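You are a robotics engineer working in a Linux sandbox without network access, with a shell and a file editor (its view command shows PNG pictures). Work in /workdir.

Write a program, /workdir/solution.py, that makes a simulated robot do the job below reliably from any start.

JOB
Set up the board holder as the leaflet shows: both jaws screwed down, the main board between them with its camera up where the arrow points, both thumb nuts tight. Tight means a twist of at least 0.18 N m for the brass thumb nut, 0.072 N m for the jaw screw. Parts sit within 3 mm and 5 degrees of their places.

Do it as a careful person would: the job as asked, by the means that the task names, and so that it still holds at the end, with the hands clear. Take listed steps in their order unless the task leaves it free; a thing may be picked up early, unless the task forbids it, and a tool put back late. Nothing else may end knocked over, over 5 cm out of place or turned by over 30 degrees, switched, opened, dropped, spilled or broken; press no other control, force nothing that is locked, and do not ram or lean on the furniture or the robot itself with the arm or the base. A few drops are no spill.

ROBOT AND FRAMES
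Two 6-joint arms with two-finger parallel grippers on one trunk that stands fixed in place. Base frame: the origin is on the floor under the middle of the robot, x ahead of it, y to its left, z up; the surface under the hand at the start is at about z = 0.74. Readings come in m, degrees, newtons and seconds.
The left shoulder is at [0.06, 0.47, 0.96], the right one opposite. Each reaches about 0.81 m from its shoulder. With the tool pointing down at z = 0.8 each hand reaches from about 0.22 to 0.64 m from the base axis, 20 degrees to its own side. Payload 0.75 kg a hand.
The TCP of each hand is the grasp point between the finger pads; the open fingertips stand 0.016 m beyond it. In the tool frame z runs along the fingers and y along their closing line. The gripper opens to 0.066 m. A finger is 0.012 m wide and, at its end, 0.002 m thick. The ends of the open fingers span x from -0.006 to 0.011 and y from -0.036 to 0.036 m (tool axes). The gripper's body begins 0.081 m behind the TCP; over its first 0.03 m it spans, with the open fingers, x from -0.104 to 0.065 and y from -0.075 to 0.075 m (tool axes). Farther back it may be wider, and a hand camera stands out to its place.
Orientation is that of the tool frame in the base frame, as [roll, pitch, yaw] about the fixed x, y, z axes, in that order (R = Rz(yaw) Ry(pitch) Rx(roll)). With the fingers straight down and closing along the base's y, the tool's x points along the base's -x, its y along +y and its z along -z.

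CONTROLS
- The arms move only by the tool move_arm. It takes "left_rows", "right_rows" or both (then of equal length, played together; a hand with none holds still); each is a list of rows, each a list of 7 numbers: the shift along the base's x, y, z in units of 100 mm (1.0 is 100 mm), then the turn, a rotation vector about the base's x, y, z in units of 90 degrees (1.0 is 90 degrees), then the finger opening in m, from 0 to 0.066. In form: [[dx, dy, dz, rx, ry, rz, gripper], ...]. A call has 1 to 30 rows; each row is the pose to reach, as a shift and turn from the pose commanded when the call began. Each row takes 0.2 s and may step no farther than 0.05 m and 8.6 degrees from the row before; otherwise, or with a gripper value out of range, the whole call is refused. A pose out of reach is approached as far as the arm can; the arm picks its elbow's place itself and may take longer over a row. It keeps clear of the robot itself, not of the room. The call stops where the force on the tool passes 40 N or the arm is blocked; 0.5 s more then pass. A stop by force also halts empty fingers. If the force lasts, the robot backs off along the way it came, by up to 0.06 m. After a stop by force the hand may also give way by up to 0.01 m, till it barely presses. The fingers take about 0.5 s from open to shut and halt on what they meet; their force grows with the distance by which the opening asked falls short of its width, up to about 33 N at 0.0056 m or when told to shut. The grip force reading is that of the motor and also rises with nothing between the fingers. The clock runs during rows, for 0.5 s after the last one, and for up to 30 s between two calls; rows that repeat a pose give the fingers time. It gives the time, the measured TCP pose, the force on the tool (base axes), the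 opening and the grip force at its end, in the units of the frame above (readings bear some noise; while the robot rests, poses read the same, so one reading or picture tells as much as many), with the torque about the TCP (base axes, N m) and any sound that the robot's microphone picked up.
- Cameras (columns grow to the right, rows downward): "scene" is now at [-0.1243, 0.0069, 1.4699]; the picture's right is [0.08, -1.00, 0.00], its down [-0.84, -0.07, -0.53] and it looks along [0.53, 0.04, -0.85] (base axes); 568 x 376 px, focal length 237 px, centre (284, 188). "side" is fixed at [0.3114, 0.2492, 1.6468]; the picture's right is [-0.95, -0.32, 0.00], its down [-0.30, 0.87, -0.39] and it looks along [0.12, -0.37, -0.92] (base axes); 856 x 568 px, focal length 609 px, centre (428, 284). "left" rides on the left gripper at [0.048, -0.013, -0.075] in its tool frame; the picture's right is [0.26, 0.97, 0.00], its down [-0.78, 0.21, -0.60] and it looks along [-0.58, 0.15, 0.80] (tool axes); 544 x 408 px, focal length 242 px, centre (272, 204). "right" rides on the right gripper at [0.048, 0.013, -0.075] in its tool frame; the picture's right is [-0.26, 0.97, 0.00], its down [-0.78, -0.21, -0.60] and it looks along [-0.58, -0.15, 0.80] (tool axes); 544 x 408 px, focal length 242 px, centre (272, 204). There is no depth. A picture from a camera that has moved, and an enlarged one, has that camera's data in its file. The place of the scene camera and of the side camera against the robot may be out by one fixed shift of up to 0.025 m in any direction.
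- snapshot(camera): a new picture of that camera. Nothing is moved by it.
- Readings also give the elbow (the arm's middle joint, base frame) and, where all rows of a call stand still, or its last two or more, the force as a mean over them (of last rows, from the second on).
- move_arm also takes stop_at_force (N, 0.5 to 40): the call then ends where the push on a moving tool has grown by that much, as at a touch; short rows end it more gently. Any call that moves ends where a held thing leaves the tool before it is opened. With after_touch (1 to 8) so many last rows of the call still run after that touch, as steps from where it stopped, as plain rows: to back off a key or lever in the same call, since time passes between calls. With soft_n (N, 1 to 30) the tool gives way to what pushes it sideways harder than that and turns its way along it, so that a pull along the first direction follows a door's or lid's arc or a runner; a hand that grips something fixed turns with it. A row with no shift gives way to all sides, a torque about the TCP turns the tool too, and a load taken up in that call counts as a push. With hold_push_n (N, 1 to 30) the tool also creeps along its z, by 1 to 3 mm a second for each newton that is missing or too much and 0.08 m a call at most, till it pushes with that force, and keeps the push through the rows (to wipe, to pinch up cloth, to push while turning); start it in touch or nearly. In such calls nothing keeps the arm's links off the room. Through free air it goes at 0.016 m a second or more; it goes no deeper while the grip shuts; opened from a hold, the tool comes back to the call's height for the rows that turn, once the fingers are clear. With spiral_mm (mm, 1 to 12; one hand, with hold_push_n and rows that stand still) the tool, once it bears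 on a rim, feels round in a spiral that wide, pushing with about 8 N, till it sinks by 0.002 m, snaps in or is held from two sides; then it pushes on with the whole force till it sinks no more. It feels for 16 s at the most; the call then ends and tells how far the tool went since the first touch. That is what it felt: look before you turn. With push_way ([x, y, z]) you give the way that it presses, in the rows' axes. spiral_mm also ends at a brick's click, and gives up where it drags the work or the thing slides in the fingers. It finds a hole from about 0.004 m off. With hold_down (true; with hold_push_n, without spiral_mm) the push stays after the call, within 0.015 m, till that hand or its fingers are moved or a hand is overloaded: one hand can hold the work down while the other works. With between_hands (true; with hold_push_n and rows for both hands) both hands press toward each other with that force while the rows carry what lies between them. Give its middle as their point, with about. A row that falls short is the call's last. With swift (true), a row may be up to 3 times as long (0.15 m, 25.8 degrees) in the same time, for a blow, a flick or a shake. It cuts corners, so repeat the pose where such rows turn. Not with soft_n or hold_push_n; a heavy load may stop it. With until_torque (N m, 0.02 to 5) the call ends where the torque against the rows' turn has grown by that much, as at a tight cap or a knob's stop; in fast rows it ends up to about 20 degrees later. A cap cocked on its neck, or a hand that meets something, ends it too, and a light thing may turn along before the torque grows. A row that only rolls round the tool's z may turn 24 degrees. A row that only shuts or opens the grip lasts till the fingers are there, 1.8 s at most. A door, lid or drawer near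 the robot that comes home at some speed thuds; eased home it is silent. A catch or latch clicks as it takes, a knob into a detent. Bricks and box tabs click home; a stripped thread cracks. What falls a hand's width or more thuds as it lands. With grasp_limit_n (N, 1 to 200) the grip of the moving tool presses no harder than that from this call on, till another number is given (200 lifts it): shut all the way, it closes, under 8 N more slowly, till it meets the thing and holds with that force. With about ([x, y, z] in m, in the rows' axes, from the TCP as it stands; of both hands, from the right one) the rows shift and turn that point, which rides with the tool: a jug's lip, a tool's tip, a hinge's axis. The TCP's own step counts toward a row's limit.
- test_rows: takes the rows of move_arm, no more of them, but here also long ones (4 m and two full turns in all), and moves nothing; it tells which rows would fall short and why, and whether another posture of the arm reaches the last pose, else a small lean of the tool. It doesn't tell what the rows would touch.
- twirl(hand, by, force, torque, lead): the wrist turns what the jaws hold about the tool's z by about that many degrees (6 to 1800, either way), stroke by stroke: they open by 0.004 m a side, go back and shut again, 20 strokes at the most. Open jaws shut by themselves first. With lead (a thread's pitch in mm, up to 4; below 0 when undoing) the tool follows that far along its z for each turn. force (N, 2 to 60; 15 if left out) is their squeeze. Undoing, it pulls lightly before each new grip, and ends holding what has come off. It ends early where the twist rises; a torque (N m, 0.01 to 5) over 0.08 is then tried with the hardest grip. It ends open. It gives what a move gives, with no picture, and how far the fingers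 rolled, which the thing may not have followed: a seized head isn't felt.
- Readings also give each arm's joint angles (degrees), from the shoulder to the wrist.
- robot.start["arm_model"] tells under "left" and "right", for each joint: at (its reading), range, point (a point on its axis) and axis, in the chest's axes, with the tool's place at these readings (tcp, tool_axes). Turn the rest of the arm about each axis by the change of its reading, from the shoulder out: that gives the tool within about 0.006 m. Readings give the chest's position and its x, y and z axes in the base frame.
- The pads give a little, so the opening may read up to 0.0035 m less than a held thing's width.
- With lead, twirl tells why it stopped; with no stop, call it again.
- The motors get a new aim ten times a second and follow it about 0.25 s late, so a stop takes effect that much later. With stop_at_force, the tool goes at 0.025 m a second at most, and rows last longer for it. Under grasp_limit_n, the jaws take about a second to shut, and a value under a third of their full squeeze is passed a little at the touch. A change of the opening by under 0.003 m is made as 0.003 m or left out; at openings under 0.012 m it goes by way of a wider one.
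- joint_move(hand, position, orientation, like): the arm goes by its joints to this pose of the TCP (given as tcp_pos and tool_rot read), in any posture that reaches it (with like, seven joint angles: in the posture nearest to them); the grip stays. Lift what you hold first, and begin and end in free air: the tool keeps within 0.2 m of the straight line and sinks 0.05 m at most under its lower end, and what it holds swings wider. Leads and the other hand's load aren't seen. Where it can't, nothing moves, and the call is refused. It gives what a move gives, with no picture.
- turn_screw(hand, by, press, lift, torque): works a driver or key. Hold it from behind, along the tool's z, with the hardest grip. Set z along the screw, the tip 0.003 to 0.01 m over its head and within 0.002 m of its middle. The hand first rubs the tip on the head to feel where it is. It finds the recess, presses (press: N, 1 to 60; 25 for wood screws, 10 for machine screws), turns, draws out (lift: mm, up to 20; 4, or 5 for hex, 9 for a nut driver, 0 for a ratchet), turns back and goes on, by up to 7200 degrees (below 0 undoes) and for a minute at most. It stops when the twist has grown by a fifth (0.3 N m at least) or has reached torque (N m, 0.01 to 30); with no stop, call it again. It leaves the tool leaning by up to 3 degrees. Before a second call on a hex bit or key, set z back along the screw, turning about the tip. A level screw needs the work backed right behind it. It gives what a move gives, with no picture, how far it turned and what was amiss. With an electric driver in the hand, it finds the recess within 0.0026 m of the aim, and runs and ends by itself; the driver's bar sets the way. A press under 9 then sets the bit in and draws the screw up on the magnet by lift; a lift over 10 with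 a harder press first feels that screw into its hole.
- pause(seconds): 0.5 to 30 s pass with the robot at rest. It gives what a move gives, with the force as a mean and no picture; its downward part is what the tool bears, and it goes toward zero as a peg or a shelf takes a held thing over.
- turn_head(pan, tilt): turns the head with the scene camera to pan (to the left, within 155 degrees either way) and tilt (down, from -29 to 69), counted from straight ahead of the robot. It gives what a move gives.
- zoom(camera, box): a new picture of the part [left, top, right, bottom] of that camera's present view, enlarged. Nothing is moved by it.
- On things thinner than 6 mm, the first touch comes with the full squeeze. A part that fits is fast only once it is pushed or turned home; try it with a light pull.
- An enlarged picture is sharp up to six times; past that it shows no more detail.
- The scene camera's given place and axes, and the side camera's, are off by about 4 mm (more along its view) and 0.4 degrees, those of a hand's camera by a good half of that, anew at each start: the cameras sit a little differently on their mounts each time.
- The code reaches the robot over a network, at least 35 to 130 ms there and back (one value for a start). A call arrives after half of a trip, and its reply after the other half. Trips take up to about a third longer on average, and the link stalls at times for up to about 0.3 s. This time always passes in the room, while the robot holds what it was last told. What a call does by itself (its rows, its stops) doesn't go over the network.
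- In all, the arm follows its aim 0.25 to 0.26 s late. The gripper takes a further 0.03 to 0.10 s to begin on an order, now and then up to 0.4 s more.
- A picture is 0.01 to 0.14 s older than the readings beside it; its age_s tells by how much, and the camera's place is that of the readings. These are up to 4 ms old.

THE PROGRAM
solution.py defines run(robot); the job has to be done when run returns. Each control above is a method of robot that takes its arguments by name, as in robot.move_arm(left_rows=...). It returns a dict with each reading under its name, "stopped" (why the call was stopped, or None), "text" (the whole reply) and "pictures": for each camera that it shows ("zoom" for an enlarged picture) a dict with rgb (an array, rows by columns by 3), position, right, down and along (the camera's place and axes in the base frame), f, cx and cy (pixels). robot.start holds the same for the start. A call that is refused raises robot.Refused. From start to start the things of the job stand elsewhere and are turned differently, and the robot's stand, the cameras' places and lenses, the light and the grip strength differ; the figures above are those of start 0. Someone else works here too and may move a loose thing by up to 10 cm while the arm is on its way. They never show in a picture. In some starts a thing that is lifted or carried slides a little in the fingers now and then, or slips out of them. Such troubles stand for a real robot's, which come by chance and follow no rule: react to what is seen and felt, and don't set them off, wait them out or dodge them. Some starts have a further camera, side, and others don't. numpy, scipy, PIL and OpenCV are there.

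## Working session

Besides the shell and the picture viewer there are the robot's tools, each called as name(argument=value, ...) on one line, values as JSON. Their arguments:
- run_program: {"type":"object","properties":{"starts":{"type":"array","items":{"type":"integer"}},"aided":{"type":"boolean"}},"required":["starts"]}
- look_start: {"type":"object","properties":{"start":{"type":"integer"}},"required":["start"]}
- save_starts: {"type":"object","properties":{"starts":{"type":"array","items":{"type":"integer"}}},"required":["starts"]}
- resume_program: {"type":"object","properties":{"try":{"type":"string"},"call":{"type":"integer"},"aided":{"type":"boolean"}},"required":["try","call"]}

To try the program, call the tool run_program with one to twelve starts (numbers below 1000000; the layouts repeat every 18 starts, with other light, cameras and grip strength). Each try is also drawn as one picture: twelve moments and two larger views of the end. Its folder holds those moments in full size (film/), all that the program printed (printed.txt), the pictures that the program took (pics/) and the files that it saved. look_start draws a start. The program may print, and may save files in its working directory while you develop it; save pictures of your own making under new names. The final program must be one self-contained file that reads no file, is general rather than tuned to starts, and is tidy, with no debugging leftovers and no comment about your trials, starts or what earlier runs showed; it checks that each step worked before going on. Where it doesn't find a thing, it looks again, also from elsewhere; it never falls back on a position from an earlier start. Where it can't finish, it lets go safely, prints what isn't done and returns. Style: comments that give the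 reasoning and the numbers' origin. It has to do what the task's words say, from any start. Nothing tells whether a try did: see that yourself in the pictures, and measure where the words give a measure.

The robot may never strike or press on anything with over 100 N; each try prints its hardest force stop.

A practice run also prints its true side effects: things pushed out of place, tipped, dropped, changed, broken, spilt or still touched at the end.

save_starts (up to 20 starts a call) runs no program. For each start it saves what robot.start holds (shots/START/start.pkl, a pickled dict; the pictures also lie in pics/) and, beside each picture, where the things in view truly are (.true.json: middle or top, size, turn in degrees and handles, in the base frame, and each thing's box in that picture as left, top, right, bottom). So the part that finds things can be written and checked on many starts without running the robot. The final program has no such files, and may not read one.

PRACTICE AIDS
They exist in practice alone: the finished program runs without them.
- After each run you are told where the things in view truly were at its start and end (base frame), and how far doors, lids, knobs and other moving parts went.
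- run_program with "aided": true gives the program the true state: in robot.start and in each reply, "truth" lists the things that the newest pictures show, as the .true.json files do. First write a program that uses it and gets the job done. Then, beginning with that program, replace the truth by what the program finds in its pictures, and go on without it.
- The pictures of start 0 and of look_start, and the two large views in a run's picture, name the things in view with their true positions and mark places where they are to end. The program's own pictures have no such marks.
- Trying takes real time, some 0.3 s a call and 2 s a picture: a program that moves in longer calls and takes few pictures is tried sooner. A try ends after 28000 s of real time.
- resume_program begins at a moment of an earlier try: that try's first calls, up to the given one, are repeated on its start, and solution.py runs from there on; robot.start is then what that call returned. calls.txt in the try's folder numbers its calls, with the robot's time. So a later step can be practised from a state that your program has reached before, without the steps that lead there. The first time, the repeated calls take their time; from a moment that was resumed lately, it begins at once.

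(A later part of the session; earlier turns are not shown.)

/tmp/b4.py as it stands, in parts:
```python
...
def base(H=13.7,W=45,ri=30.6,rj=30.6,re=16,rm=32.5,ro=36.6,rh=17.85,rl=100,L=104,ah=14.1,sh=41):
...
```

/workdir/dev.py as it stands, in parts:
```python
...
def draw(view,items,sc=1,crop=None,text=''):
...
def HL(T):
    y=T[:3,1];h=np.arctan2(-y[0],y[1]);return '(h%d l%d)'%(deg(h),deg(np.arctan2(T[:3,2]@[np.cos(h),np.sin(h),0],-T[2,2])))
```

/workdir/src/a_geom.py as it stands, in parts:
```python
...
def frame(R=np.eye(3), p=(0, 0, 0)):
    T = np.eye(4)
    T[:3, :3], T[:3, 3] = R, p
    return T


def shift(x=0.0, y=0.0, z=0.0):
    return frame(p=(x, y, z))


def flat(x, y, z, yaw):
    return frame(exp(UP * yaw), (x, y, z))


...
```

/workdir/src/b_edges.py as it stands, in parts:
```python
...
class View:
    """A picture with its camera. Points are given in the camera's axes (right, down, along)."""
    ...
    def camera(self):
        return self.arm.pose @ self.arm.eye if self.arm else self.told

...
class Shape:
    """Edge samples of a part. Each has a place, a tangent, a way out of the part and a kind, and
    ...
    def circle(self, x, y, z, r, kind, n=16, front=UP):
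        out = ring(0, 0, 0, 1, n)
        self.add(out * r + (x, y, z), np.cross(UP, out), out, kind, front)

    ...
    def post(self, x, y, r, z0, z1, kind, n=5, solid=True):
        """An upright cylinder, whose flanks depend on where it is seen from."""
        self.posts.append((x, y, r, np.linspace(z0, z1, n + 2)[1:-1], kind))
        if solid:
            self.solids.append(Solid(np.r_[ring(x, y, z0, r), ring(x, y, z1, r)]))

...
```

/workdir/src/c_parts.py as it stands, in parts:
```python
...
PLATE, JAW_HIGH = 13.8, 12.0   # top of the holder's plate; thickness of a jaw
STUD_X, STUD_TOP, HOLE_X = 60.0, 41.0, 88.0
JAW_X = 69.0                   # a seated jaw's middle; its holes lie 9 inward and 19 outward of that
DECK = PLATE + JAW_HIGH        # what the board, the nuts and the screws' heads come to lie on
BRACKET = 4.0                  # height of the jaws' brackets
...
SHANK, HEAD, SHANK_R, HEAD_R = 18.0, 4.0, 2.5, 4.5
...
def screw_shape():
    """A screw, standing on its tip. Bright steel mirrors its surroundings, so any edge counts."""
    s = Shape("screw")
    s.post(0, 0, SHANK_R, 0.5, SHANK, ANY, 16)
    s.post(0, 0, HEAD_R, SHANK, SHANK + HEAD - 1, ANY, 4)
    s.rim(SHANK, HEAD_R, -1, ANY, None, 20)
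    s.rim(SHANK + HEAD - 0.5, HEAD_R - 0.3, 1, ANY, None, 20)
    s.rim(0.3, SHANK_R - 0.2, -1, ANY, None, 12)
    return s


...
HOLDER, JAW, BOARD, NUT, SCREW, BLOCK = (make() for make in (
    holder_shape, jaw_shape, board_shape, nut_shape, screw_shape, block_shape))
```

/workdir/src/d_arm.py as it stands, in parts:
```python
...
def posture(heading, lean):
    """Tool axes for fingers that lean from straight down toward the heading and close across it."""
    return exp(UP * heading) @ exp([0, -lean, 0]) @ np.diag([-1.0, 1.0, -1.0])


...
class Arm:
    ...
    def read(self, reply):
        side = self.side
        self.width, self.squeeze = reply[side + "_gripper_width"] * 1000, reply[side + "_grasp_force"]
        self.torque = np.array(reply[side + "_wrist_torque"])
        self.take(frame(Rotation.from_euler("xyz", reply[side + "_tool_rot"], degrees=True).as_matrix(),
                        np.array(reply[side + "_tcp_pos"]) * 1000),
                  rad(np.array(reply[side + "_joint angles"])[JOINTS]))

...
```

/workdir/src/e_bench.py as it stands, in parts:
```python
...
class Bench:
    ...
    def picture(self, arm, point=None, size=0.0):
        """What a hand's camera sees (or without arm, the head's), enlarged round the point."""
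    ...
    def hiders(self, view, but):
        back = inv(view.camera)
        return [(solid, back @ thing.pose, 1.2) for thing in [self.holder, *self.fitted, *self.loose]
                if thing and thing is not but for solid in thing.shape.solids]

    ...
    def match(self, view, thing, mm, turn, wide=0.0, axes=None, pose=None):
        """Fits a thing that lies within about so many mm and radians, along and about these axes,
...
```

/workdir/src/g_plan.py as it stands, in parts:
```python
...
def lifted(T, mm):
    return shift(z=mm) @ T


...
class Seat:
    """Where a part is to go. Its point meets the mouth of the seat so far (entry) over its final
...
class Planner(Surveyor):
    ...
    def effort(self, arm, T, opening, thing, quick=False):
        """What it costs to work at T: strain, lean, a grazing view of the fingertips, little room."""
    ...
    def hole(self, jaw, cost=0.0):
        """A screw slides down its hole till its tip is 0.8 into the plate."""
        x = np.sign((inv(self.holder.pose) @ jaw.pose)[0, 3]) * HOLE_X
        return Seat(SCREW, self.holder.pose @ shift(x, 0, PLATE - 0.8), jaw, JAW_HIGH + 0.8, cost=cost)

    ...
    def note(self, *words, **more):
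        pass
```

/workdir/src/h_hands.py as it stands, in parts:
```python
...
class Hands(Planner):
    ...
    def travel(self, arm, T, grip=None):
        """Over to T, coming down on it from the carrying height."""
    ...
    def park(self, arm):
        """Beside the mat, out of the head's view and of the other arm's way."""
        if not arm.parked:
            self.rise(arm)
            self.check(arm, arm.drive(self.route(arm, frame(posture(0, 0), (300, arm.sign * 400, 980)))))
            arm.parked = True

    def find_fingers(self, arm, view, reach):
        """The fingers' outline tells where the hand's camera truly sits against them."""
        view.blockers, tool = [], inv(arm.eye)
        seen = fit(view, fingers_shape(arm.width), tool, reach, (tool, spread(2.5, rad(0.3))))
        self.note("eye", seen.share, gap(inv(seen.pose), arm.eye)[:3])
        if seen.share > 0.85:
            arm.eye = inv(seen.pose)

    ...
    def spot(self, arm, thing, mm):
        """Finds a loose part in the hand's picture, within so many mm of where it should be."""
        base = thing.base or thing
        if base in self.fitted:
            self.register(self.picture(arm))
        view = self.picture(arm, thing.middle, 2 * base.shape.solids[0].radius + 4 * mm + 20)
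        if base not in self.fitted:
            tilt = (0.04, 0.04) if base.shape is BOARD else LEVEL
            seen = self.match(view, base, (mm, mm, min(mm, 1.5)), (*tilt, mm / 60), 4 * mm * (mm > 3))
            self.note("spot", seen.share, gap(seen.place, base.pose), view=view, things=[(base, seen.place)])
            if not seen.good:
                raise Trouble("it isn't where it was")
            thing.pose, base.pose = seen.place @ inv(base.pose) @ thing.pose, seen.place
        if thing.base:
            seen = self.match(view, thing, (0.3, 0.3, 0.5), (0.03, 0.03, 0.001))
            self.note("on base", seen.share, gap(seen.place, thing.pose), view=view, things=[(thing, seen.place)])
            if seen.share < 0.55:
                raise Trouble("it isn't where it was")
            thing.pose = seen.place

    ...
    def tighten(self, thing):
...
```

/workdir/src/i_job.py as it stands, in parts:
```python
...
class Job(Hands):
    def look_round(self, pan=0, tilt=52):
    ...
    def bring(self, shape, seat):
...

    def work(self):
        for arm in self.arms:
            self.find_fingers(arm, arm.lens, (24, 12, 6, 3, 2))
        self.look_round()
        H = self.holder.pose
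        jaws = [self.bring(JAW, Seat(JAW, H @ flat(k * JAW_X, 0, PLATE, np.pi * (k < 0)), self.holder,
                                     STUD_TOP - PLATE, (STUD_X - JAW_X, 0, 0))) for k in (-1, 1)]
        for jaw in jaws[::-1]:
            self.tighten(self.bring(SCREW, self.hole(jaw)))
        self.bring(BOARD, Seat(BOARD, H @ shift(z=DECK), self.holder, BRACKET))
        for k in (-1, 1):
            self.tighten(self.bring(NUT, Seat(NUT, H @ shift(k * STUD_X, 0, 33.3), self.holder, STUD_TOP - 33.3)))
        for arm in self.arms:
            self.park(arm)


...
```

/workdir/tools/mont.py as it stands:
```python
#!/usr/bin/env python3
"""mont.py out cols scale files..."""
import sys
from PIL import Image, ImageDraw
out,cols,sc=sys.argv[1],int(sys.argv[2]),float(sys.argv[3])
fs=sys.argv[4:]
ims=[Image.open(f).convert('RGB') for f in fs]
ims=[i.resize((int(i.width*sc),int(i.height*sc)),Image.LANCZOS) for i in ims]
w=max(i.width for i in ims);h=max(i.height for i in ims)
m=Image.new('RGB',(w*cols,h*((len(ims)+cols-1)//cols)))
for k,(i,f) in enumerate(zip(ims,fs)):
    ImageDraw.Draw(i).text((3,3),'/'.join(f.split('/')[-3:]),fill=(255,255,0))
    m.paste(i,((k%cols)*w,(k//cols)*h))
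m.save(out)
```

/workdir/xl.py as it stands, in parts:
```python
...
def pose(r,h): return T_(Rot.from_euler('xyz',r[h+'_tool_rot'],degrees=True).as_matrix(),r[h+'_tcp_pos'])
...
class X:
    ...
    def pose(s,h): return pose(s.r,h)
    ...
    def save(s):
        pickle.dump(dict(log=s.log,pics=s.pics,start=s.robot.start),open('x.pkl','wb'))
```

```bash
cd /workdir; cat > hook.py <<'E'
"""development logging and checkpoints around the source parts"""
exec(open('/workdir/dev.py').read())
import traceback
_n=[0];_log=open('log.txt','w');_t0=time.time();_calls=[0,0.0]
def _fmt(w):
    if isinstance(w,np.ndarray) and w.shape==(6,): w=w*[1,1,1,57.3,57.3,57.3]
    if isinstance(w,np.ndarray): return '['+' '.join('%.2f'%x if abs(w).max()<.9 else '%.1f'%x for x in w.ravel())+']'
    if isinstance(w,(float,np.floating)): return '%.2f'%w
    if isinstance(w,(list,tuple)): return '('+' '.join(map(_fmt,w))+')'
    return str(w)[:190]
def _note(self,*words,view=None,things=()):
    if words[0]=='survey': words=('survey',' '.join('%s(%d,%d,%d)'%(n[-3:],*p) for n,p in words[1]))
    line=' '.join(map(_fmt,words))
    if view is not None:
        _n[0]+=1;line+=' #%d'%_n[0]
        im=draw(view,[(t.shape,inv(view.camera)@p,self.hiders(view,t)) for t,p in things],text='%d %s'%(_n[0],words[0]))
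        Image.fromarray(im).save('d%03d.jpg'%_n[0],quality=88)
    _log.write('c%d %s\n'%(_calls[0],line));_log.flush()
Planner.note=_note
_call=Bench.call
def call(self,control,**a):
    r=_call(self,control,**a);_calls[0]+=1;_calls[1]=r.get('clock',_calls[1]);globals()['LAST']=r
    if 'truth' in r: globals()['TRUTH']=r['truth']
    return r
Bench.call=call
_reg=Bench.register
def register(self,view,span=0):
    old=view.arm.pose;g=_reg(self,view,span);self.note('reg',view.arm.side[0],g,gap(view.arm.pose,old),HL(view.arm.pose),**({} if g else dict(view=view,things=[(self.holder,self.holder.pose)])));return g
Bench.register=register
def _save(self,name,args):
    dump('ck%d_%s.pkl'%(_calls[0],name),(self,name,args,_calls[0]),self.robot)
def _wrap(name):
    f=getattr(Job,name)
    def g(self,*a,**k):
        self.note('==',name,*[x.side if isinstance(x,Arm) else x.shape.name if isinstance(x,Thing) else x.name if isinstance(x,Shape) else HL(a[1].pose@x.pose) if isinstance(x,Grasp) else x.pose[:3,3] if isinstance(x,Seat) else x for x in a],'t=%d/%d'%(_calls[1],time.time()-_t0))
        if name in('mount','put','tighten'): _save(self,name,a)
        try: return f(self,*a,**k)
        except Trouble as e: self.note('!!',name,e);raise
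    setattr(Job,name,g)
for _m in('mount','pick','put','tighten','calibrate'): _wrap(_m)
_run=run
def run(robot):
    try:
        if 'arm_model' in robot.start: _run(robot)
        else:
            path=open('/workdir/resume.txt').read().strip()
            job,name,args,_calls[0]=undump(path,robot)
            if os.path.exists('/workdir/probe.py'):
                exec(open('/workdir/probe.py').read(),globals());probe(job,*args)
            else:
                if name=='tighten': job.tighten(*args);job.todo.pop(0)
                job.finish()
    except BaseException: s=traceback.format_exc();_log.write(s);print(s[-350:])
    _log.write('end t=%d/%d\n'%(_calls[1],time.time()-_t0));_log.flush()
E
cat >> dev.py <<'E'
def dump(path,obj,robot):
    names={id(v):k for k,v in globals().items() if isinstance(v,(Shape,type)) and getattr(v,'__module__','')==Shape.__module__}
    names[id(robot)]='robot'
    class P(pickle.Pickler):
        def persistent_id(s,o): return ('view',o.rgb.shape,o.f,o.c,o.told,o.size) if isinstance(o,View) else names.get(id(o))
    with open(path,'wb') as f: P(f).dump(obj)
def undump(path,robot=None):
    class U(pickle.Unpickler):
        def persistent_load(s,n):
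            if isinstance(n,tuple):
                v=View.__new__(View);v.f,v.c,v.told,v.size=n[2:];v.arm=None;v.blockers=[];v.rgb=None;return v
            return robot if n=='robot' else globals()[n]
    return U(open(path,'rb')).load()
E
python - <<'E'
import re
s=open('/workdir/src/i_job.py').read()
a=s.index('    def work(self):')
s=s[:a]+'''    def seat(self, shape, k):
        """Where a part goes, at the end k of the holder."""
        H = self.holder.pose
        if shape is JAW:
            return Seat(JAW, H @ flat(k * JAW_X, 0, PLATE, np.pi * (k < 0)), self.holder,
                        STUD_TOP - PLATE, (STUD_X - JAW_X, 0, 0))
        if shape is SCREW:
            return self.hole(max(self.fitted[:2], key=lambda jaw: k * (inv(H) @ jaw.pose)[0, 3]))
        if shape is BOARD:
            return Seat(BOARD, H @ shift(z=DECK), self.holder, BRACKET)
        return Seat(NUT, H @ shift(k * STUD_X, 0, 33.3), self.holder, STUD_TOP - 33.3)

    def mount(self, shape, k):
        thing = self.bring(shape, self.seat(shape, k))
        if shape in (SCREW, NUT):
            self.tighten(thing)

    def finish(self):
        while self.todo:
            self.mount(*self.todo[0])
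            self.todo.pop(0)
        for arm in self.arms:
            self.park(arm)

    def work(self):
        self.todo = [(JAW, -1), (JAW, 1), (SCREW, 1), (SCREW, -1), (BOARD, 0), (NUT, -1), (NUT, 1)]
        for arm in self.arms:
            self.find_fingers(arm, arm.lens, (24, 12, 6, 3, 2))
        self.look_round()
        self.finish()


def run(robot):
    Job(robot).work()
'''
open('/workdir/src/i_job.py','w').write(s)
s=open('/workdir/src/c_parts.py').read()
s=s.replace('''    s.post(0, 0, HEAD_R, SHANK, SHANK + HEAD - 1, ANY, 4)
    s.rim(SHANK, HEAD_R, -1, ANY, None, 20)
    s.rim(SHANK + HEAD - 0.5, HEAD_R - 0.3, 1, ANY, None, 20)
''','''    s.post(0, 0, HEAD_R, SHANK, SHANK + 2.3, ANY, 4)
    s.rim(SHANK, HEAD_R, -1, ANY, None, 20)
    s.circle(0, 0, SHANK + HEAD, 3.3, ANY, 20)
''')
open('/workdir/src/c_parts.py','w').write(s)
s=open('/workdir/src/h_hands.py').read()
s=s.replace('''            if seen.share < 0.55:
''','''            if seen.share < 0.35:
''')
open('/workdir/src/h_hands.py','w').write(s)
E
rm -f probe.py; cat solution.py
```

```text
exec(open('/workdir/hook.py').read())
```

run_program(starts=[26,25])

```text
start 26: the program ran to its end; ended at 191 s after 176 calls; force stops 0; side effects: bh screw1 is still touched; picture: runs/037_start26/film.png
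truly, at the start (base frame, m): blue holder jaw middle [0.426, 0.185, 0.748], turned -176.0 degrees; blue holder jaw middle [0.476, -0.284, 0.748], turned -30.0 degrees; green main board middle [0.317, -0.036, 0.742], turned -59.0 degrees; jaw screw middle [0.37, 0.155, 0.755], turned -90.0 degrees; jaw screw middle [0.37, 0.119, 0.755], turned -90.0 degrees; brass thumb nut middle [0.328, -0.216, 0.746], turned -89.0 degrees; brass thumb nut middle [0.42, -0.377, 0.746], turned -143.0 degrees; stubby screwdriver middle [0.308, 0.086, 0.756], turned -65.0 degrees; leaflet middle [0.721, -0.05, 0.873], turned -76.0 degrees
truly, at the end (base frame, m): blue holder jaw middle [0.435, -0.009, 0.762], turned 90.0 degrees; blue holder jaw middle [0.435, -0.146, 0.762], turned -90.0 degrees; green main board middle [0.317, -0.036, 0.742], turned -59.0 degrees; jaw screw middle [0.37, 0.155, 0.755], turned -90.0 degrees; jaw screw middle [0.37, 0.125, 0.808], turned -89.0 degrees; brass thumb nut middle [0.328, -0.216, 0.746], turned -89.0 degrees; brass thumb nut middle [0.42, -0.377, 0.746], turned -143.0 degrees; stubby screwdriver middle [0.308, 0.086, 0.756], turned -65.0 degrees; leaflet middle [0.721, -0.05, 0.873], turned -76.0 degrees
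The screw: it doesn't sit in the fingers as it should.
                    ~~~~~~~~~~^^^^^^^^^^^
  File "/workdir/src/g_plan.py", line 212, in route
    start, end = arm.q, arm.joints(T)
                        ~~~~~~~~~~^^^
  File "/workdir/src/d_arm.py", line 110, in joints
    raise Trouble("a pose is out of the %s arm's reach" % self.side)
<run_path>.Trouble: a pose is out of the right arm's reach

start 25: the program ran to its end; ended at 1988 s after 1372 calls; force stops 2, the hardest at 40 N; side effects: none; picture: runs/037_start25/film.png
truly, at the start (base frame, m): blue holder jaw middle [0.66, 0.125, 0.748], turned -74.0 degrees; blue holder jaw middle [0.531, -0.299, 0.748], turned 13.0 degrees; green main board middle [0.373, -0.074, 0.753], turned -78.0 degrees; jaw screw middle [0.47, 0.155, 0.755], turned -90.0 degrees; jaw screw middle [0.47, 0.119, 0.755], turned -90.0 degrees; brass thumb nut middle [0.404, -0.184, 0.746], turned 166.0 degrees; brass thumb nut middle [0.555, -0.376, 0.746], turned -113.0 degrees; stubby screwdriver middle [0.437, 0.225, 0.756], turned -121.0 degrees
truly, at the end (base frame, m): blue holder jaw middle [0.535, -0.009, 0.762], turned 90.0 degrees; blue holder jaw middle [0.535, -0.147, 0.762], turned -90.0 degrees; green main board middle [0.535, -0.078, 0.768], turned -90.0 degrees; jaw screw middle [0.535, 0.011, 0.759], turned -160.0 degrees; jaw screw middle [0.496, -0.193, 0.743], turned -76.0 degrees; brass thumb nut middle [0.535, -0.018, 0.773], turned -58.0 degrees; brass thumb nut middle [0.535, -0.137, 0.773], turned -139.0 degrees; stubby screwdriver middle [0.437, 0.225, 0.756], turned -121.0 degrees; yellow screwdriver middle [0.418, -0.785, 0.81], turned 137.0 degrees
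The screw: the fingers didn't get hold of it.
```

```bash
cd /workdir; grep -v -E 'survey|reg . True' runs/037_start25/log.txt | sed -n '/mount screw 1/,/mount board/p' | cut -c1-135 | awk '!/stroke/ || (++n%6==0)' | head -150
```

```text
c168 == mount screw 1 t=212/210
c178 plan 3.68 right 9.00 True
c178 == pick right screw (h-135 l-43) t=223/219
c181 spot 1.00 [-2.5 -0.6 4.2 -0.0 -0.0 -0.4] #16
c181 on base 0.75 [0.08 0.10 0.06 -0.41 0.05 0.00] #17
c183 spot 1.00 [0.01 -0.00 -0.56 -0.11 -0.12 0.01] #18
c183 on base 0.72 [0.02 0.02 0.13 -0.19 0.18 -0.00] #19
c188 grip [2.1 -0.3 0.6 0.2 0.3 -0.0] 7.80 33.30
c190 held 0.74 26 [6.4 7.5 4.5 24.8 -22.4 0.7] #20
c190 == put right [540.8 -167.9 753.0] t=243/233
c196 held 0.65 28 [2.9 2.2 -0.3 0.6 -3.2 -0.8] #21
c196 guide 0.93 [-0.2 -0.1 -1.2 0.3 -0.2 -0.3] #22
c199 held 0.71 32 [1.7 2.6 0.3 7.4 -4.4 0.1] #23
c199 guide 0.90 [-0.2 -0.2 -1.1 0.2 -0.3 -0.4] #24
c200  aim [-3.0 0.9 2.3]
c201  aim [1.6 0.1 2.1]
c202  aim [1.8 0.8 7.0]
c203  aim [-0.2 1.3 3.1]
c204  aim [0.1 0.1 2.3]
c205  sink 0.80 [-0.9 -1.6 -1.9]
c206  sink -0.70 [1.1 -2.5 -4.4]
c207  sink -6.39 [1.9 -2.2 -4.4]
c208  sink -8.39 [1.6 -2.7 -6.0]
c209  sink -10.39 [1.7 -3.0 -6.3]
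c209 down [1.7 -3.0 -6.3] 12.80
c214 gauge 0.14 [-0.03 0.26 -0.06 0.32 0.05 -0.00] #25
c214 == tighten screw t=276/268
c214 sweep 1.74 right [0.0 60.0 -120.0]
c217 gauge 0.03 [-0.0 -0.0 2.7 0.3 -0.3 -0.0] #26
c222 gauge 0.16 [0.03 -0.00 0.47 0.06 0.09 -0.00] #27
c247 gauge 0.08 [0.02 0.00 0.85 -0.02 0.12 0.00] #28
c257 gauge 0.08 [0.0 0.0 1.3 -0.1 0.1 0.0] #29
c268 stroke 180.31 [-0.42 -0.04 -0.73] 0.00 0.00 [1.4 1.5 -0.4] [0.11 -0.04 0.01] None
c273 gauge 0.11 [0.09 -0.07 0.60 0.42 0.42 -0.00] #30
c288 gauge 0.08 [0.1 0.0 3.0 -0.0 0.4 -0.0] #31
c312 gauge 0.50 [-0.1 0.1 -2.5 -0.4 -0.7 -0.0] #32
c315 stroke 179.73 [0.41 0.40 0.48] 0.00 0.00 [1.2 1.8 0.6] [0.13 -0.08 0.00] None
c327 gauge 0.00 [0.1 0.1 -4.2 -0.9 1.0 0.0] #33
c344 gauge 0.00 [-0.0 0.2 -4.6 -1.5 0.2 -0.0] #34
c360 gauge 0.00 [0.1 0.1 -3.6 -0.8 0.9 0.0] #35
c363 stroke 179.97 [0.43 0.14 0.31] 0.00 0.00 [2.1 -2.4 0.5] [-0.04 0.21 -0.04] None
c376 gauge 0.00 [0.1 0.1 -4.1 -0.9 0.8 0.0] #36
c390 gauge 0.00 [0.1 0.1 -3.9 -0.8 0.8 -0.0] #37
c408 gauge 0.00 [0.0 -0.0 -3.8 -0.2 0.2 0.0] #38
c413 stroke 179.83 [-0.04 0.89 0.54] 0.00 0.00 [4.1 -4.2 0.6] [0.15 -0.06 0.01] None
c424 gauge 0.00 [0.1 -0.1 -3.3 0.4 0.2 0.0] #39
c427 gauge 0.00 [-0.0 0.0 -4.7 -0.4 0.2 0.0] #40
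c427 tight 4498.01 0.00
c427 == mount screw -1 t=716/625
c436 plan 1.03 left 9.00 True
c436 == pick left screw (h75 l28) t=723/632
c438 spot 1.00 [-3.2 0.5 3.7 -0.0 -0.2 -0.4] #41
c438 on base 0.63 [0.0 0.1 0.2 -1.0 0.1 -0.0] #42
c440 spot 1.00 [-0.04 0.18 0.22 -0.10 -0.10 0.00] #43
c440 on base 0.74 [0.09 -0.07 -0.16 -0.81 -0.19 0.00] #44
c445 grip [2.8 -0.1 3.1 -0.2 -0.2 0.1] 0.00 25.30
c446 !! pick the fingers didn't get hold of it
c455 plan 1.03 left 9.00 True
c455 == pick left screw (h75 l28) t=744/644
c457 spot 1.00 [-3.6 0.4 4.3 -0.0 -0.2 -0.4] #45
c457 on base 0.48 [0.13 -0.04 -0.24 0.84 -0.10 -0.00] #46
c459 spot 1.00 [-0.24 -0.00 -0.07 -0.09 -0.15 -0.02] #47
c459 on base 0.41 [0.11 0.03 0.13 -0.75 0.11 0.00] #48
c464 grip [-0.9 1.1 1.2 -0.0 0.1 0.2] 7.70 32.20
c466 held 0.85 22 [-0.8 -1.3 1.4 -4.6 1.9 -0.2] #49
c466 == put left [541.3 8.1 753.0] t=759/651
c470 held 0.96 25 [-0.00 -0.08 -0.02 -0.44 0.82 0.38] #50
c470 guide 0.99 [0.27 -0.12 -0.33 0.10 -0.17 0.22] #51
c473 held 1.00 26 [0.33 -0.06 -0.31 0.07 0.25 0.01] #52
c473 guide 0.98 [0.13 -0.01 -0.24 -0.08 -0.07 0.04] #53
c474  aim [-1.4 1.0 3.9]
c475  aim [-0.4 -0.1 2.2]
c476  aim [0.6 -0.4 2.1]
c477  aim [0.0 0.9 2.3]
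c478  aim [0.5 0.8 2.4]
c479  aim [0.2 0.2 2.8]
c480  sink 1.33 [1.6 -1.7 2.6]
c481  sink -0.17 [1.1 -0.6 2.6]
c483 held 1.00 26 [-0.12 -0.03 0.00 -0.37 0.84 0.32] #54
c483 guide 0.99 [0.55 -0.26 -0.08 -0.06 -0.26 -0.43] #55
c483 blocked [0.3 -0.1 2.9]
c487 held 0.96 25 [0.04 -0.01 0.00 -0.21 0.31 0.18] #56
c487 guide 1.00 [0.23 -0.26 -0.37 -0.06 0.09 -0.50] #57
c488  aim [-1.2 1.3 1.7]
c489  aim [-0.6 -0.7 2.2]
c490  aim [0.1 -1.4 2.0]
c491  aim [-1.4 2.1 2.4]
c492  aim [0.0 1.3 2.2]
c493  aim [0.4 -0.6 2.4]
c494  sink 0.86 [1.0 -0.8 2.2]
c495  sink -0.64 [1.0 -0.9 2.3]
c497 held 0.93 25 [0.19 0.13 -0.36 0.48 -0.01 -0.17] #58
c497 guide 0.99 [0.42 -0.75 -0.20 -0.08 -0.32 -0.49] #59
c497 blocked [1.0 -0.3 2.6]
c501 held 0.92 23 [0.43 -0.12 -0.08 -0.22 -0.65 0.02] #60
c501 guide 0.99 [0.3 -1.0 -0.3 -0.1 -0.3 -0.5] #61
c502  aim [-0.0 2.3 2.6]
c503  aim [-1.0 0.8 2.2]
c504  aim [-0.3 -1.3 1.9]
c505  aim [-0.8 -2.0 3.0]
c506  aim [1.1 -0.3 4.5]
c507  aim [-0.2 0.9 2.2]
c508  sink 0.66 [0.2 -1.0 1.7]
c509  sink -0.84 [0.4 -1.0 1.5]
c510  sink -2.34 [0.5 -1.0 1.4]
c512 held 1.00 25 [0.23 -0.05 -0.14 -0.12 -0.34 0.02] #62
c512 guide 1.00 [0.51 -0.74 -0.21 -0.08 -0.30 -0.49] #63
c512 blocked [0.3 -1.0 2.0]
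c516 held 1.00 25 [0.2 -0.2 0.3 -0.9 -0.9 0.3] #64
c516 guide 0.99 [0.25 -0.78 -0.22 -0.05 0.10 -0.45] #65
c517  aim [-0.4 1.7 1.8]
c518  aim [0.7 -0.5 1.9]
c519  aim [-0.3 -1.1 2.4]
c520  aim [-0.7 -1.2 1.9]
c521  aim [-0.3 0.1 3.0]
c522  sink 1.54 [-0.2 1.1 1.8]
c523  sink 0.04 [0.5 -0.2 1.9]
c524  sink -1.46 [0.6 -1.4 1.7]
c526 held 0.96 24 [0.14 -0.02 -0.19 0.22 -0.01 -0.13] #66
c526 guide 0.99 [0.5 -1.0 -0.1 -0.0 -0.3 -0.4] #67
c526 blocked [0.7 -0.8 2.1]
c530 held 0.96 24 [0.12 -0.06 0.01 -0.22 -0.33 0.05] #68
c530 guide 1.00 [0.4 -1.0 -0.1 -0.0 -0.1 -0.5] #69
c531  aim [0.3 -0.0 3.5]
c532  aim [0.3 0.1 1.4]
c533  sink -0.06 [1.7 -1.3 1.8]
c534  sink -1.56 [1.5 -0.7 1.7]
c536 held 1.00 25 [0.08 -0.01 -0.08 -0.01 -0.20 -0.02] #70
c536 guide 0.99 [0.5 -1.0 -0.1 0.0 -0.2 -0.4] #71
c536 blocked [1.3 -0.7 2.2]
c540 held 0.92 23 [-0.02 -0.03 0.07 -0.24 -0.23 0.08] #72
c540 guide 1.00 [0.4 -1.0 -0.1 -0.0 -0.1 -0.5] #73
c541  aim [0.2 -1.4 4.7]
c542  aim [-1.6 1.3 0.5]
c543  aim [-1.3 1.5 0.2]
c544  aim [1.1 -2.2 5.2]
c545  aim [-0.8 1.5 1.1]
c546  aim [-0.7 1.2 0.9]
c547  sink -0.63 [-0.80 -0.71 -0.80]
c548  sink -2.13 [-0.2 -1.0 -1.6]
c549  sink -3.63 [-0.3 1.2 -6.0]
c550  sink -8.03 [0.2 -0.7 -4.4]
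c550 down [0.2 -0.7 -4.4] 12.80
c555 gauge 0.69 [-1.5 0.5 1.6 1.6 -0.6 0.0] #74
c555 == tighten screw t=821/714
c555 sweep 4.89 left [35.0 0.0 -90.0]
c558 gauge 0.81 [-0.03 0.01 0.40 0.10 -0.15 0.00] #75
c562 gauge 0.68 [-0.01 -0.01 -0.51 -0.14 0.15 0.00] #76
c596 stroke 90.18 [0.61 0.06 0.12] 7.80 7.80 [0.6 -1.9 -0.2] [0.04 -0.27 0.09] None
c601 gauge 0.75 [-0.02 0.04 -0.67 0.01 0.05 -0.00] #77
```

View /workdir/runs/037_start25/film.png

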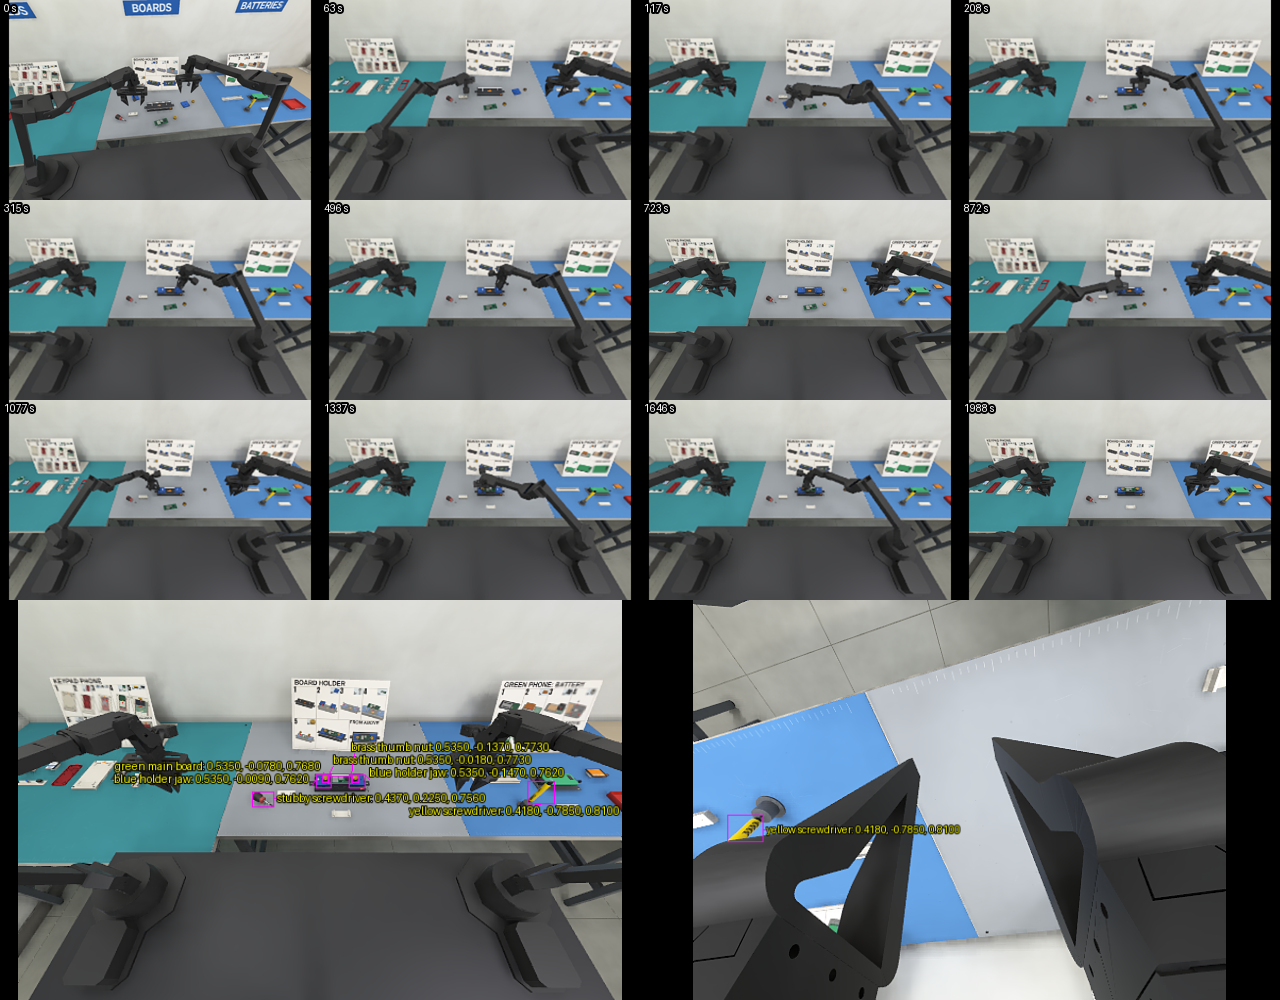

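```bash
cd /workdir; rm -f /tmp/a.png; R=runs/037_start25; python tools/mont.py /tmp/a.png 3 1 $R/d019.jpg $R/d020.jpg $R/d023.jpg $R/d044.jpg $R/d049.jpg $R/d054.jpg $R/d075.jpg $R/d077.jpg runs/037_start26/d017.jpg; tail -22 runs/037_start26/log.txt | head -8 | cut -c1-130; grep -v -E 'survey|reg . True' runs/037_start25/log.txt | sed -n '/^c596/,$p' | cut -c1-125 | grep -v gauge | awk '!/stroke.*None/ || (++n%5==0)' | grep -v -E 'aim|spot' | head -90
```

```text
  File "/workdir/src/i_job.py", line 64, in bring
    self.lay_down(arm)
    ~~~~~~~~~~~~~^^^^^
  File "/workdir/src/i_job.py", line 50, in lay_down
    self.put(arm, min(halts, key=lambda halt: min(self.effort(arm, pose @ inv(arm.hold), arm.opening, thing)
    ~~~~~~~~^^^^^^^^^^^^^^^^^^^^^^^^^^^^^^^^^^^^^^^^^^^^^^^^^^^^^^^^^^^^^^^^^^^^^^^^^^^^^^^^^^^^^^^^^^^^^^^^
                                                  for pose in halt.poses)))
                                                  ^^^^^^^^^^^^^^^^^^^^^^^^^
c627 stroke 90.13 [1.0 0.5 0.3] 7.80 7.80 [0.5 -2.0 0.3] [0.03 -0.32 0.11] None
c666 stroke 90.01 [-3.3 -3.9 -0.1] 7.80 7.80 [0.60 0.12 -0.42] [0.11 -0.29 0.15] None
c705 stroke 90.83 [2.5 3.1 -0.5] 7.70 7.70 [0.5 -2.5 0.4] [-0.19 -0.30 0.21] None
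c746 stroke 89.60 [1.1 1.1 -0.2] 7.80 7.70 [0.7 -1.3 -0.1] [0.00 -0.21 0.26] None
c754 stroke 2.51 [-1.8 -1.3 -0.4] 7.70 7.50 [-1.5 0.4 0.2] [-0.24 -0.01 -0.09] stopped in row 3 (left hand): the torque grew 
c791 stroke 24.73 [-0.43 0.06 -0.39] 7.50 7.70 [-1.0 0.8 0.1] [-0.36 -0.20 -0.05] stopped in row 4 (left hand): the torque gr
c801 stroke 89.89 [1.2 2.4 -0.1] 7.70 6.70 [1.1 -2.4 1.3] [-0.06 -0.28 0.22] None
c809 stroke 78.20 [0.40 -0.14 -0.47] 7.80 0.00 [-1.7 -7.7 0.6] [0.01 0.31 -0.13] stopped in row 11 (left hand): the held thin
c814 tight 2713.01 0.00
c814 == mount board 0 t=1219/1007
c823 plan 0.25 right 16 True
c823 == pick right board (h101 l9) t=1226/1013
c833 grip [-0.3 0.2 1.6 -0.4 0.5 -0.2] 14.70 33.00
c835 held 0.97 153 [0.6 -1.8 2.5 4.4 0.6 -0.2] #88
c835 == put right [541.0 -79.9 765.8] t=1242/1022
c839 held 0.90 139 [0.06 -0.05 0.17 0.13 0.08 0.02] #89
c842 held 0.93 145 [-0.1 0.2 -0.2 0.3 1.6 0.3] #90
c849  sink -0.42 [-0.4 -0.5 -2.9]
c850  sink -4.92 [-0.3 -0.1 -3.3]
c851  sink -6.92 [0.7 0.2 -4.1]
c852  sink -8.92 [0.8 0.3 -4.8]
c852 down [0.8 0.3 -4.8] 4.00
c857 == mount thumb nut -1 t=1261/1036
c865 plan 0.95 right 28.00 True
c865 == pick right thumb nut (h59 l-28) t=1268/1041
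c873 grip [-0.35 -0.28 0.58 -0.04 0.44 -0.13] 26.40 32.60
c875 held 1.00 63 [-0.20 -0.46 0.28 0.15 0.22 0.06] #94
c875 == put right [541.2 -19.9 773.3] t=1281/1048
c880 held 1.00 62 [0.02 -0.12 0.02 -0.42 -0.10 0.13] #95
c883 held 0.95 59 [0.06 -0.04 0.08 -0.10 -0.18 0.10] #96
c887  sink 1.80 [1.3 1.0 1.9]
c888  sink 0.30 [1.2 -0.8 2.9]
c889  sink -1.20 [-0.74 -0.53 -0.77]
c890  sink -2.70 [-0.4 0.3 -3.0]
c891  sink -4.20 [-0.4 0.5 -2.9]
c892  sink -5.70 [0.6 0.9 -4.1]
c893  sink -6.13 [0.1 0.2 -7.3]
c894  sink -8.13 [-0.1 0.4 -8.6]
c895  sink -10.13 [0.2 0.5 -8.6]
c896  sink -12.13 [0.3 0.7 -8.8]
c896 down [0.3 0.7 -8.8] 7.70
c901 == tighten thumb nut t=1307/1067
c901 sweep 4.91 right [28.0 80.0 10.0]
c945 stroke 69.92 [1.2 0.4 1.6] 26.90 26.90 [1.0 0.4 1.7] [0.18 -0.01 0.09] None
c985 stroke 69.99 [-0.71 0.09 -0.53] 26.90 26.70 [-0.12 0.06 -0.44] [0.29 -0.10 0.06] None
c1026 stroke 69.89 [-1.4 -0.2 -1.0] 26.60 26.60 [-1.0 0.1 -1.1] [0.31 0.06 0.08] None
c1066 stroke 70.36 [-0.31 0.24 -0.26] 26.20 26.40 [-0.12 -0.03 -0.41] [0.34 0.02 0.09] None
c1106 stroke 70.34 [-0.63 0.23 -0.06] 26.90 26.70 [-0.11 0.16 -0.38] [0.25 0.13 0.09] None
c1148 stroke 70.78 [-0.4 1.1 1.5] 26.90 26.90 [0.84 0.33 0.77] [0.31 0.01 0.06] None
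c1154 stroke 46.38 [-0.38 0.64 0.55] 26.40 26.40 [0.48 0.12 0.31] [-0.24 0.02 -0.19] stopped in row 7 (right hand): the torqu
c1174 stroke 38.95 [-0.4 1.5 2.7] 26.20 26.20 [4.0 3.8 3.4] [-0.19 0.07 -0.13] stopped in row 7 (right hand): the torque grew
c1184 stroke 3.88 [-1.7 1.6 1.2] 26.40 26.40 [-0.2 -1.0 0.6] [-0.01 -0.29 -0.23] stopped in row 3 (right hand): the torque gr
c1189 tight 2264.51 0.00
c1189 == mount thumb nut 1 t=1695/1309
c1196 plan 0.03 right 28.00 True
c1196 == pick right thumb nut (h-90 l0) t=1701/1314
c1205 grip [-0.32 0.12 -0.83 0.40 0.08 0.11] 26.90 33.00
c1207 held 0.76 70 [-0.4 0.4 -0.9 -1.8 1.0 -0.1] #111
c1207 == put right [540.8 -139.9 773.3] t=1715/1322
c1211 held 0.91 85 [0.03 0.14 0.49 0.57 -0.15 -0.02] #112
c1214 held 0.91 85 [0.02 -0.01 -0.06 -0.07 -0.18 0.00] #113
c1217  sink 0.29 [-1.2 1.1 -1.8]
c1218  sink -1.21 [-1.4 1.1 -1.8]
c1219  sink -2.71 [0.7 2.0 -1.7]
c1220  sink -4.21 [1.2 0.0 -1.7]
c1221  sink -5.71 [-0.4 -0.8 -4.1]
c1222  sink -6.12 [-0.5 0.4 -5.7]
c1223  sink -8.12 [-0.1 -0.0 -9.6]
c1224  sink -10.12 [-0.0 -0.0 -9.7]
c1225  sink -12.12 [-0.0 -0.0 -9.7]
c1226  sink -14.12 [0.1 0.0 -9.8]
c1226 down [0.1 0.0 -9.8] 7.70
c1231 == tighten thumb nut t=1735/1338
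c1231 sweep 1.85 right [10.0 130.0 -50.0]
c1270 stroke 179.82 [0.3 -0.0 1.0] 26.20 26.40 [-0.03 0.04 0.36] [0.26 -0.10 0.13] None
c1310 stroke 179.74 [-0.53 0.21 0.73] 26.20 26.40 [-0.38 -0.23 -0.00] [0.33 -0.42 0.10] None
c1346 stroke 10.83 [1.6 0.1 3.2] 26.20 26.20 [0.3 -0.9 3.3] [0.02 -0.29 -0.19] stopped in row 4 (right hand): the torque grew
c1356 stroke 20.44 [0.8 -0.1 -1.8] 26.90 26.40 [-0.2 0.7 -3.3] [0.03 -0.33 -0.31] stopped in row 4 (right hand): the torque g
c1366 stroke 5.56 [1.9 -4.3 1.8] 26.90 26.90 [1.7 -2.3 1.7] [0.07 -0.17 -0.25] stopped in row 3 (right hand): the torque grew
c1371 tight 2192.43 0.00
end t=1987/1531
```

View /tmp/a.png

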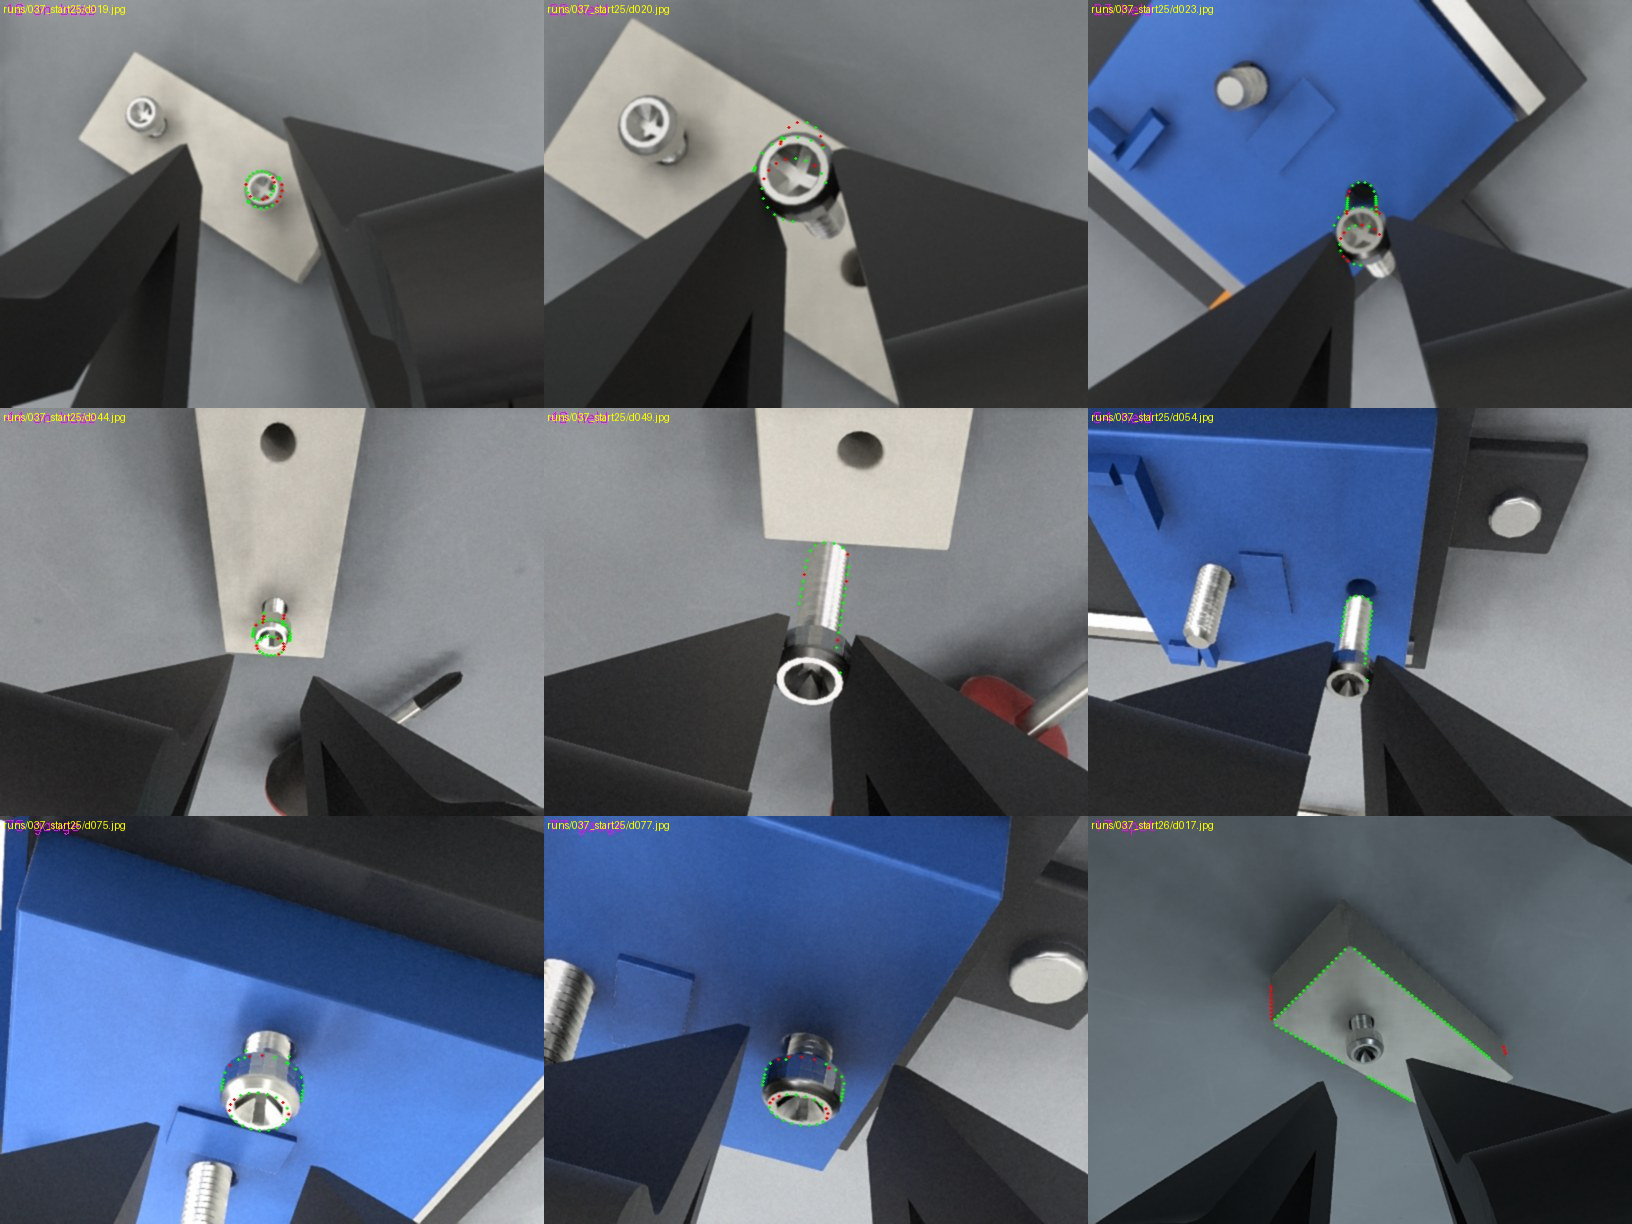

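```bash
cd /workdir; ls runs/037_start25/*.pkl | tr '\n' ' '; echo runs/037_start25/ck168_mount.pkl | sed 's#^#/workdir/#' > resume.txt; cat > probe.py <<'E'
def probe(job,*args):
    job.look_round()
    arm=job.arms[0];th=[t for t in job.loose if t.shape is SCREW][0];out=[]
    for lean,hd in ((0,-60),(25,-20),(50,-60),(62,-60)):
        T=lifted(flat(*th.pose[:3,3],rad(hd))@frame(posture(0,rad(lean)),UP*17.5)@shift(*-TIP),16)
        T=shift(-12*np.cos(rad(hd)),-12*np.sin(rad(hd)))@T
        if job.effort(arm,T,40,th)==np.inf: print('skip',lean);continue
        job.travel(arm,T,40)
        for mm in (6,1.5):
            v=job.picture(arm,th.base.middle,100+4*mm)
            seen=job.match(v,th.base,(mm,mm,1.5),(.006,.006,mm/60),4*mm*(mm>3));th.pose,th.base.pose=seen.place@inv(th.base.pose)@th.pose,seen.place
        seen=fit(v,BLOCK,seen.pose,(3,2));bp=seen.pose
        z=job.picture(arm,th.middle+UP*5,20)
        out.append(dict(rgb=LAST['pictures']['zoom']['rgb'],f=z.f,c=z.c,pose=inv(z.camera)@v.camera@bp@inv(th.base.pose)@th.pose,share=seen.share))
    pickle.dump(out,open('/tmp/screwpics.pkl','wb'))
E
```

```text
runs/037_start25/ck115_mount.pkl runs/037_start25/ck1189_mount.pkl runs/037_start25/ck1207_put.pkl runs/037_start25/ck1231_tighten.pkl runs/037_start25/ck137_put.pkl runs/037_start25/ck15_mount.pkl runs/037_start25/ck168_mount.pkl runs/037_start25/ck190_put.pkl runs/037_start25/ck214_tighten.pkl runs/037_start25/ck40_put.pkl runs/037_start25/ck427_mount.pkl runs/037_start25/ck466_put.pkl runs/037_start25/ck555_tighten.pkl runs/037_start25/ck814_mount.pkl runs/037_start25/ck835_put.pkl runs/037_start25/ck83_put.pkl runs/037_start25/ck857_mount.pkl runs/037_start25/ck875_put.pkl runs/037_start25/ck901_tighten.pkl 
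```

resume_program(try="037_start25", call=168)

```text
start 25: the program ran to its end; ended at 212 s after 0 calls; force stops 0; side effects: none; picture: runs/038_start25/film.png
truly, at the start (base frame, m): blue holder jaw middle [0.66, 0.125, 0.748], turned -74.0 degrees; blue holder jaw middle [0.531, -0.299, 0.748], turned 13.0 degrees; green main board middle [0.373, -0.074, 0.753], turned -78.0 degrees; jaw screw middle [0.47, 0.155, 0.755], turned -90.0 degrees; jaw screw middle [0.47, 0.119, 0.755], turned -90.0 degrees; brass thumb nut middle [0.404, -0.184, 0.746], turned 166.0 degrees; brass thumb nut middle [0.555, -0.376, 0.746], turned -113.0 degrees; stubby screwdriver middle [0.437, 0.225, 0.756], turned -121.0 degrees
truly, at the end (base frame, m): blue holder jaw middle [0.535, -0.008, 0.762], turned 91.0 degrees; blue holder jaw middle [0.535, -0.146, 0.762], turned -90.0 degrees; green main board middle [0.373, -0.074, 0.753], turned -78.0 degrees; jaw screw middle [0.47, 0.155, 0.755], turned -90.0 degrees; jaw screw middle [0.47, 0.119, 0.755], turned -90.0 degrees; brass thumb nut middle [0.404, -0.184, 0.746], turned 166.0 degrees; brass thumb nut middle [0.555, -0.376, 0.746], turned -113.0 degrees; leaflet middle [0.839, -0.081, 0.873], turned -94.0 degrees; stubby screwdriver middle [0.437, 0.225, 0.756], turned -121.0 degrees
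    Job(robot).work()
    ~~~^^^^^^^
  File "/workdir/src/e_bench.py", line 35, in __init__
    self.arms = [Arm(self, side) for side in ("left", "right")]
                 ~~~^^^^^^^^^^^^
  File "/workdir/src/d_arm.py", line 53, in __init__
    self.lens = View(start["pictures"][side])
                     ~~~~~~~~~~~~~~~~~^^^^^^
KeyError: 'left'
```

```bash
cd /workdir; sed -i "s/if 'arm_model' in robot.start: _run(robot)/if robot.start.get('clock',1)==0: _run(robot)/" hook.py
```

```text
(no output)
```

resume_program(try="037_start25", call=168)

```text
start 25: the program ran to its end; ended at 235 s after 19 calls; force stops 0; side effects: none; picture: runs/039_start25/film.png
truly, at the start (base frame, m): blue holder jaw middle [0.66, 0.125, 0.748], turned -74.0 degrees; blue holder jaw middle [0.531, -0.299, 0.748], turned 13.0 degrees; green main board middle [0.373, -0.074, 0.753], turned -78.0 degrees; jaw screw middle [0.47, 0.155, 0.755], turned -90.0 degrees; jaw screw middle [0.47, 0.119, 0.755], turned -90.0 degrees; brass thumb nut middle [0.404, -0.184, 0.746], turned 166.0 degrees; brass thumb nut middle [0.555, -0.376, 0.746], turned -113.0 degrees; stubby screwdriver middle [0.437, 0.225, 0.756], turned -121.0 degrees
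truly, at the end (base frame, m): blue holder jaw middle [0.535, -0.008, 0.762], turned 91.0 degrees; blue holder jaw middle [0.535, -0.146, 0.762], turned -90.0 degrees; green main board middle [0.373, -0.074, 0.753], turned -78.0 degrees; jaw screw middle [0.47, 0.155, 0.755], turned -90.0 degrees; jaw screw middle [0.47, 0.119, 0.755], turned -90.0 degrees; brass thumb nut middle [0.404, -0.184, 0.746], turned 166.0 degrees; brass thumb nut middle [0.555, -0.376, 0.746], turned -113.0 degrees; stubby screwdriver middle [0.437, 0.225, 0.756], turned -121.0 degrees; leaflet middle [0.839, -0.081, 0.873], turned -94.0 degrees; yellow screwdriver middle [0.418, -0.785, 0.81], turned 137.0 degrees
skip 50
skip 62
```

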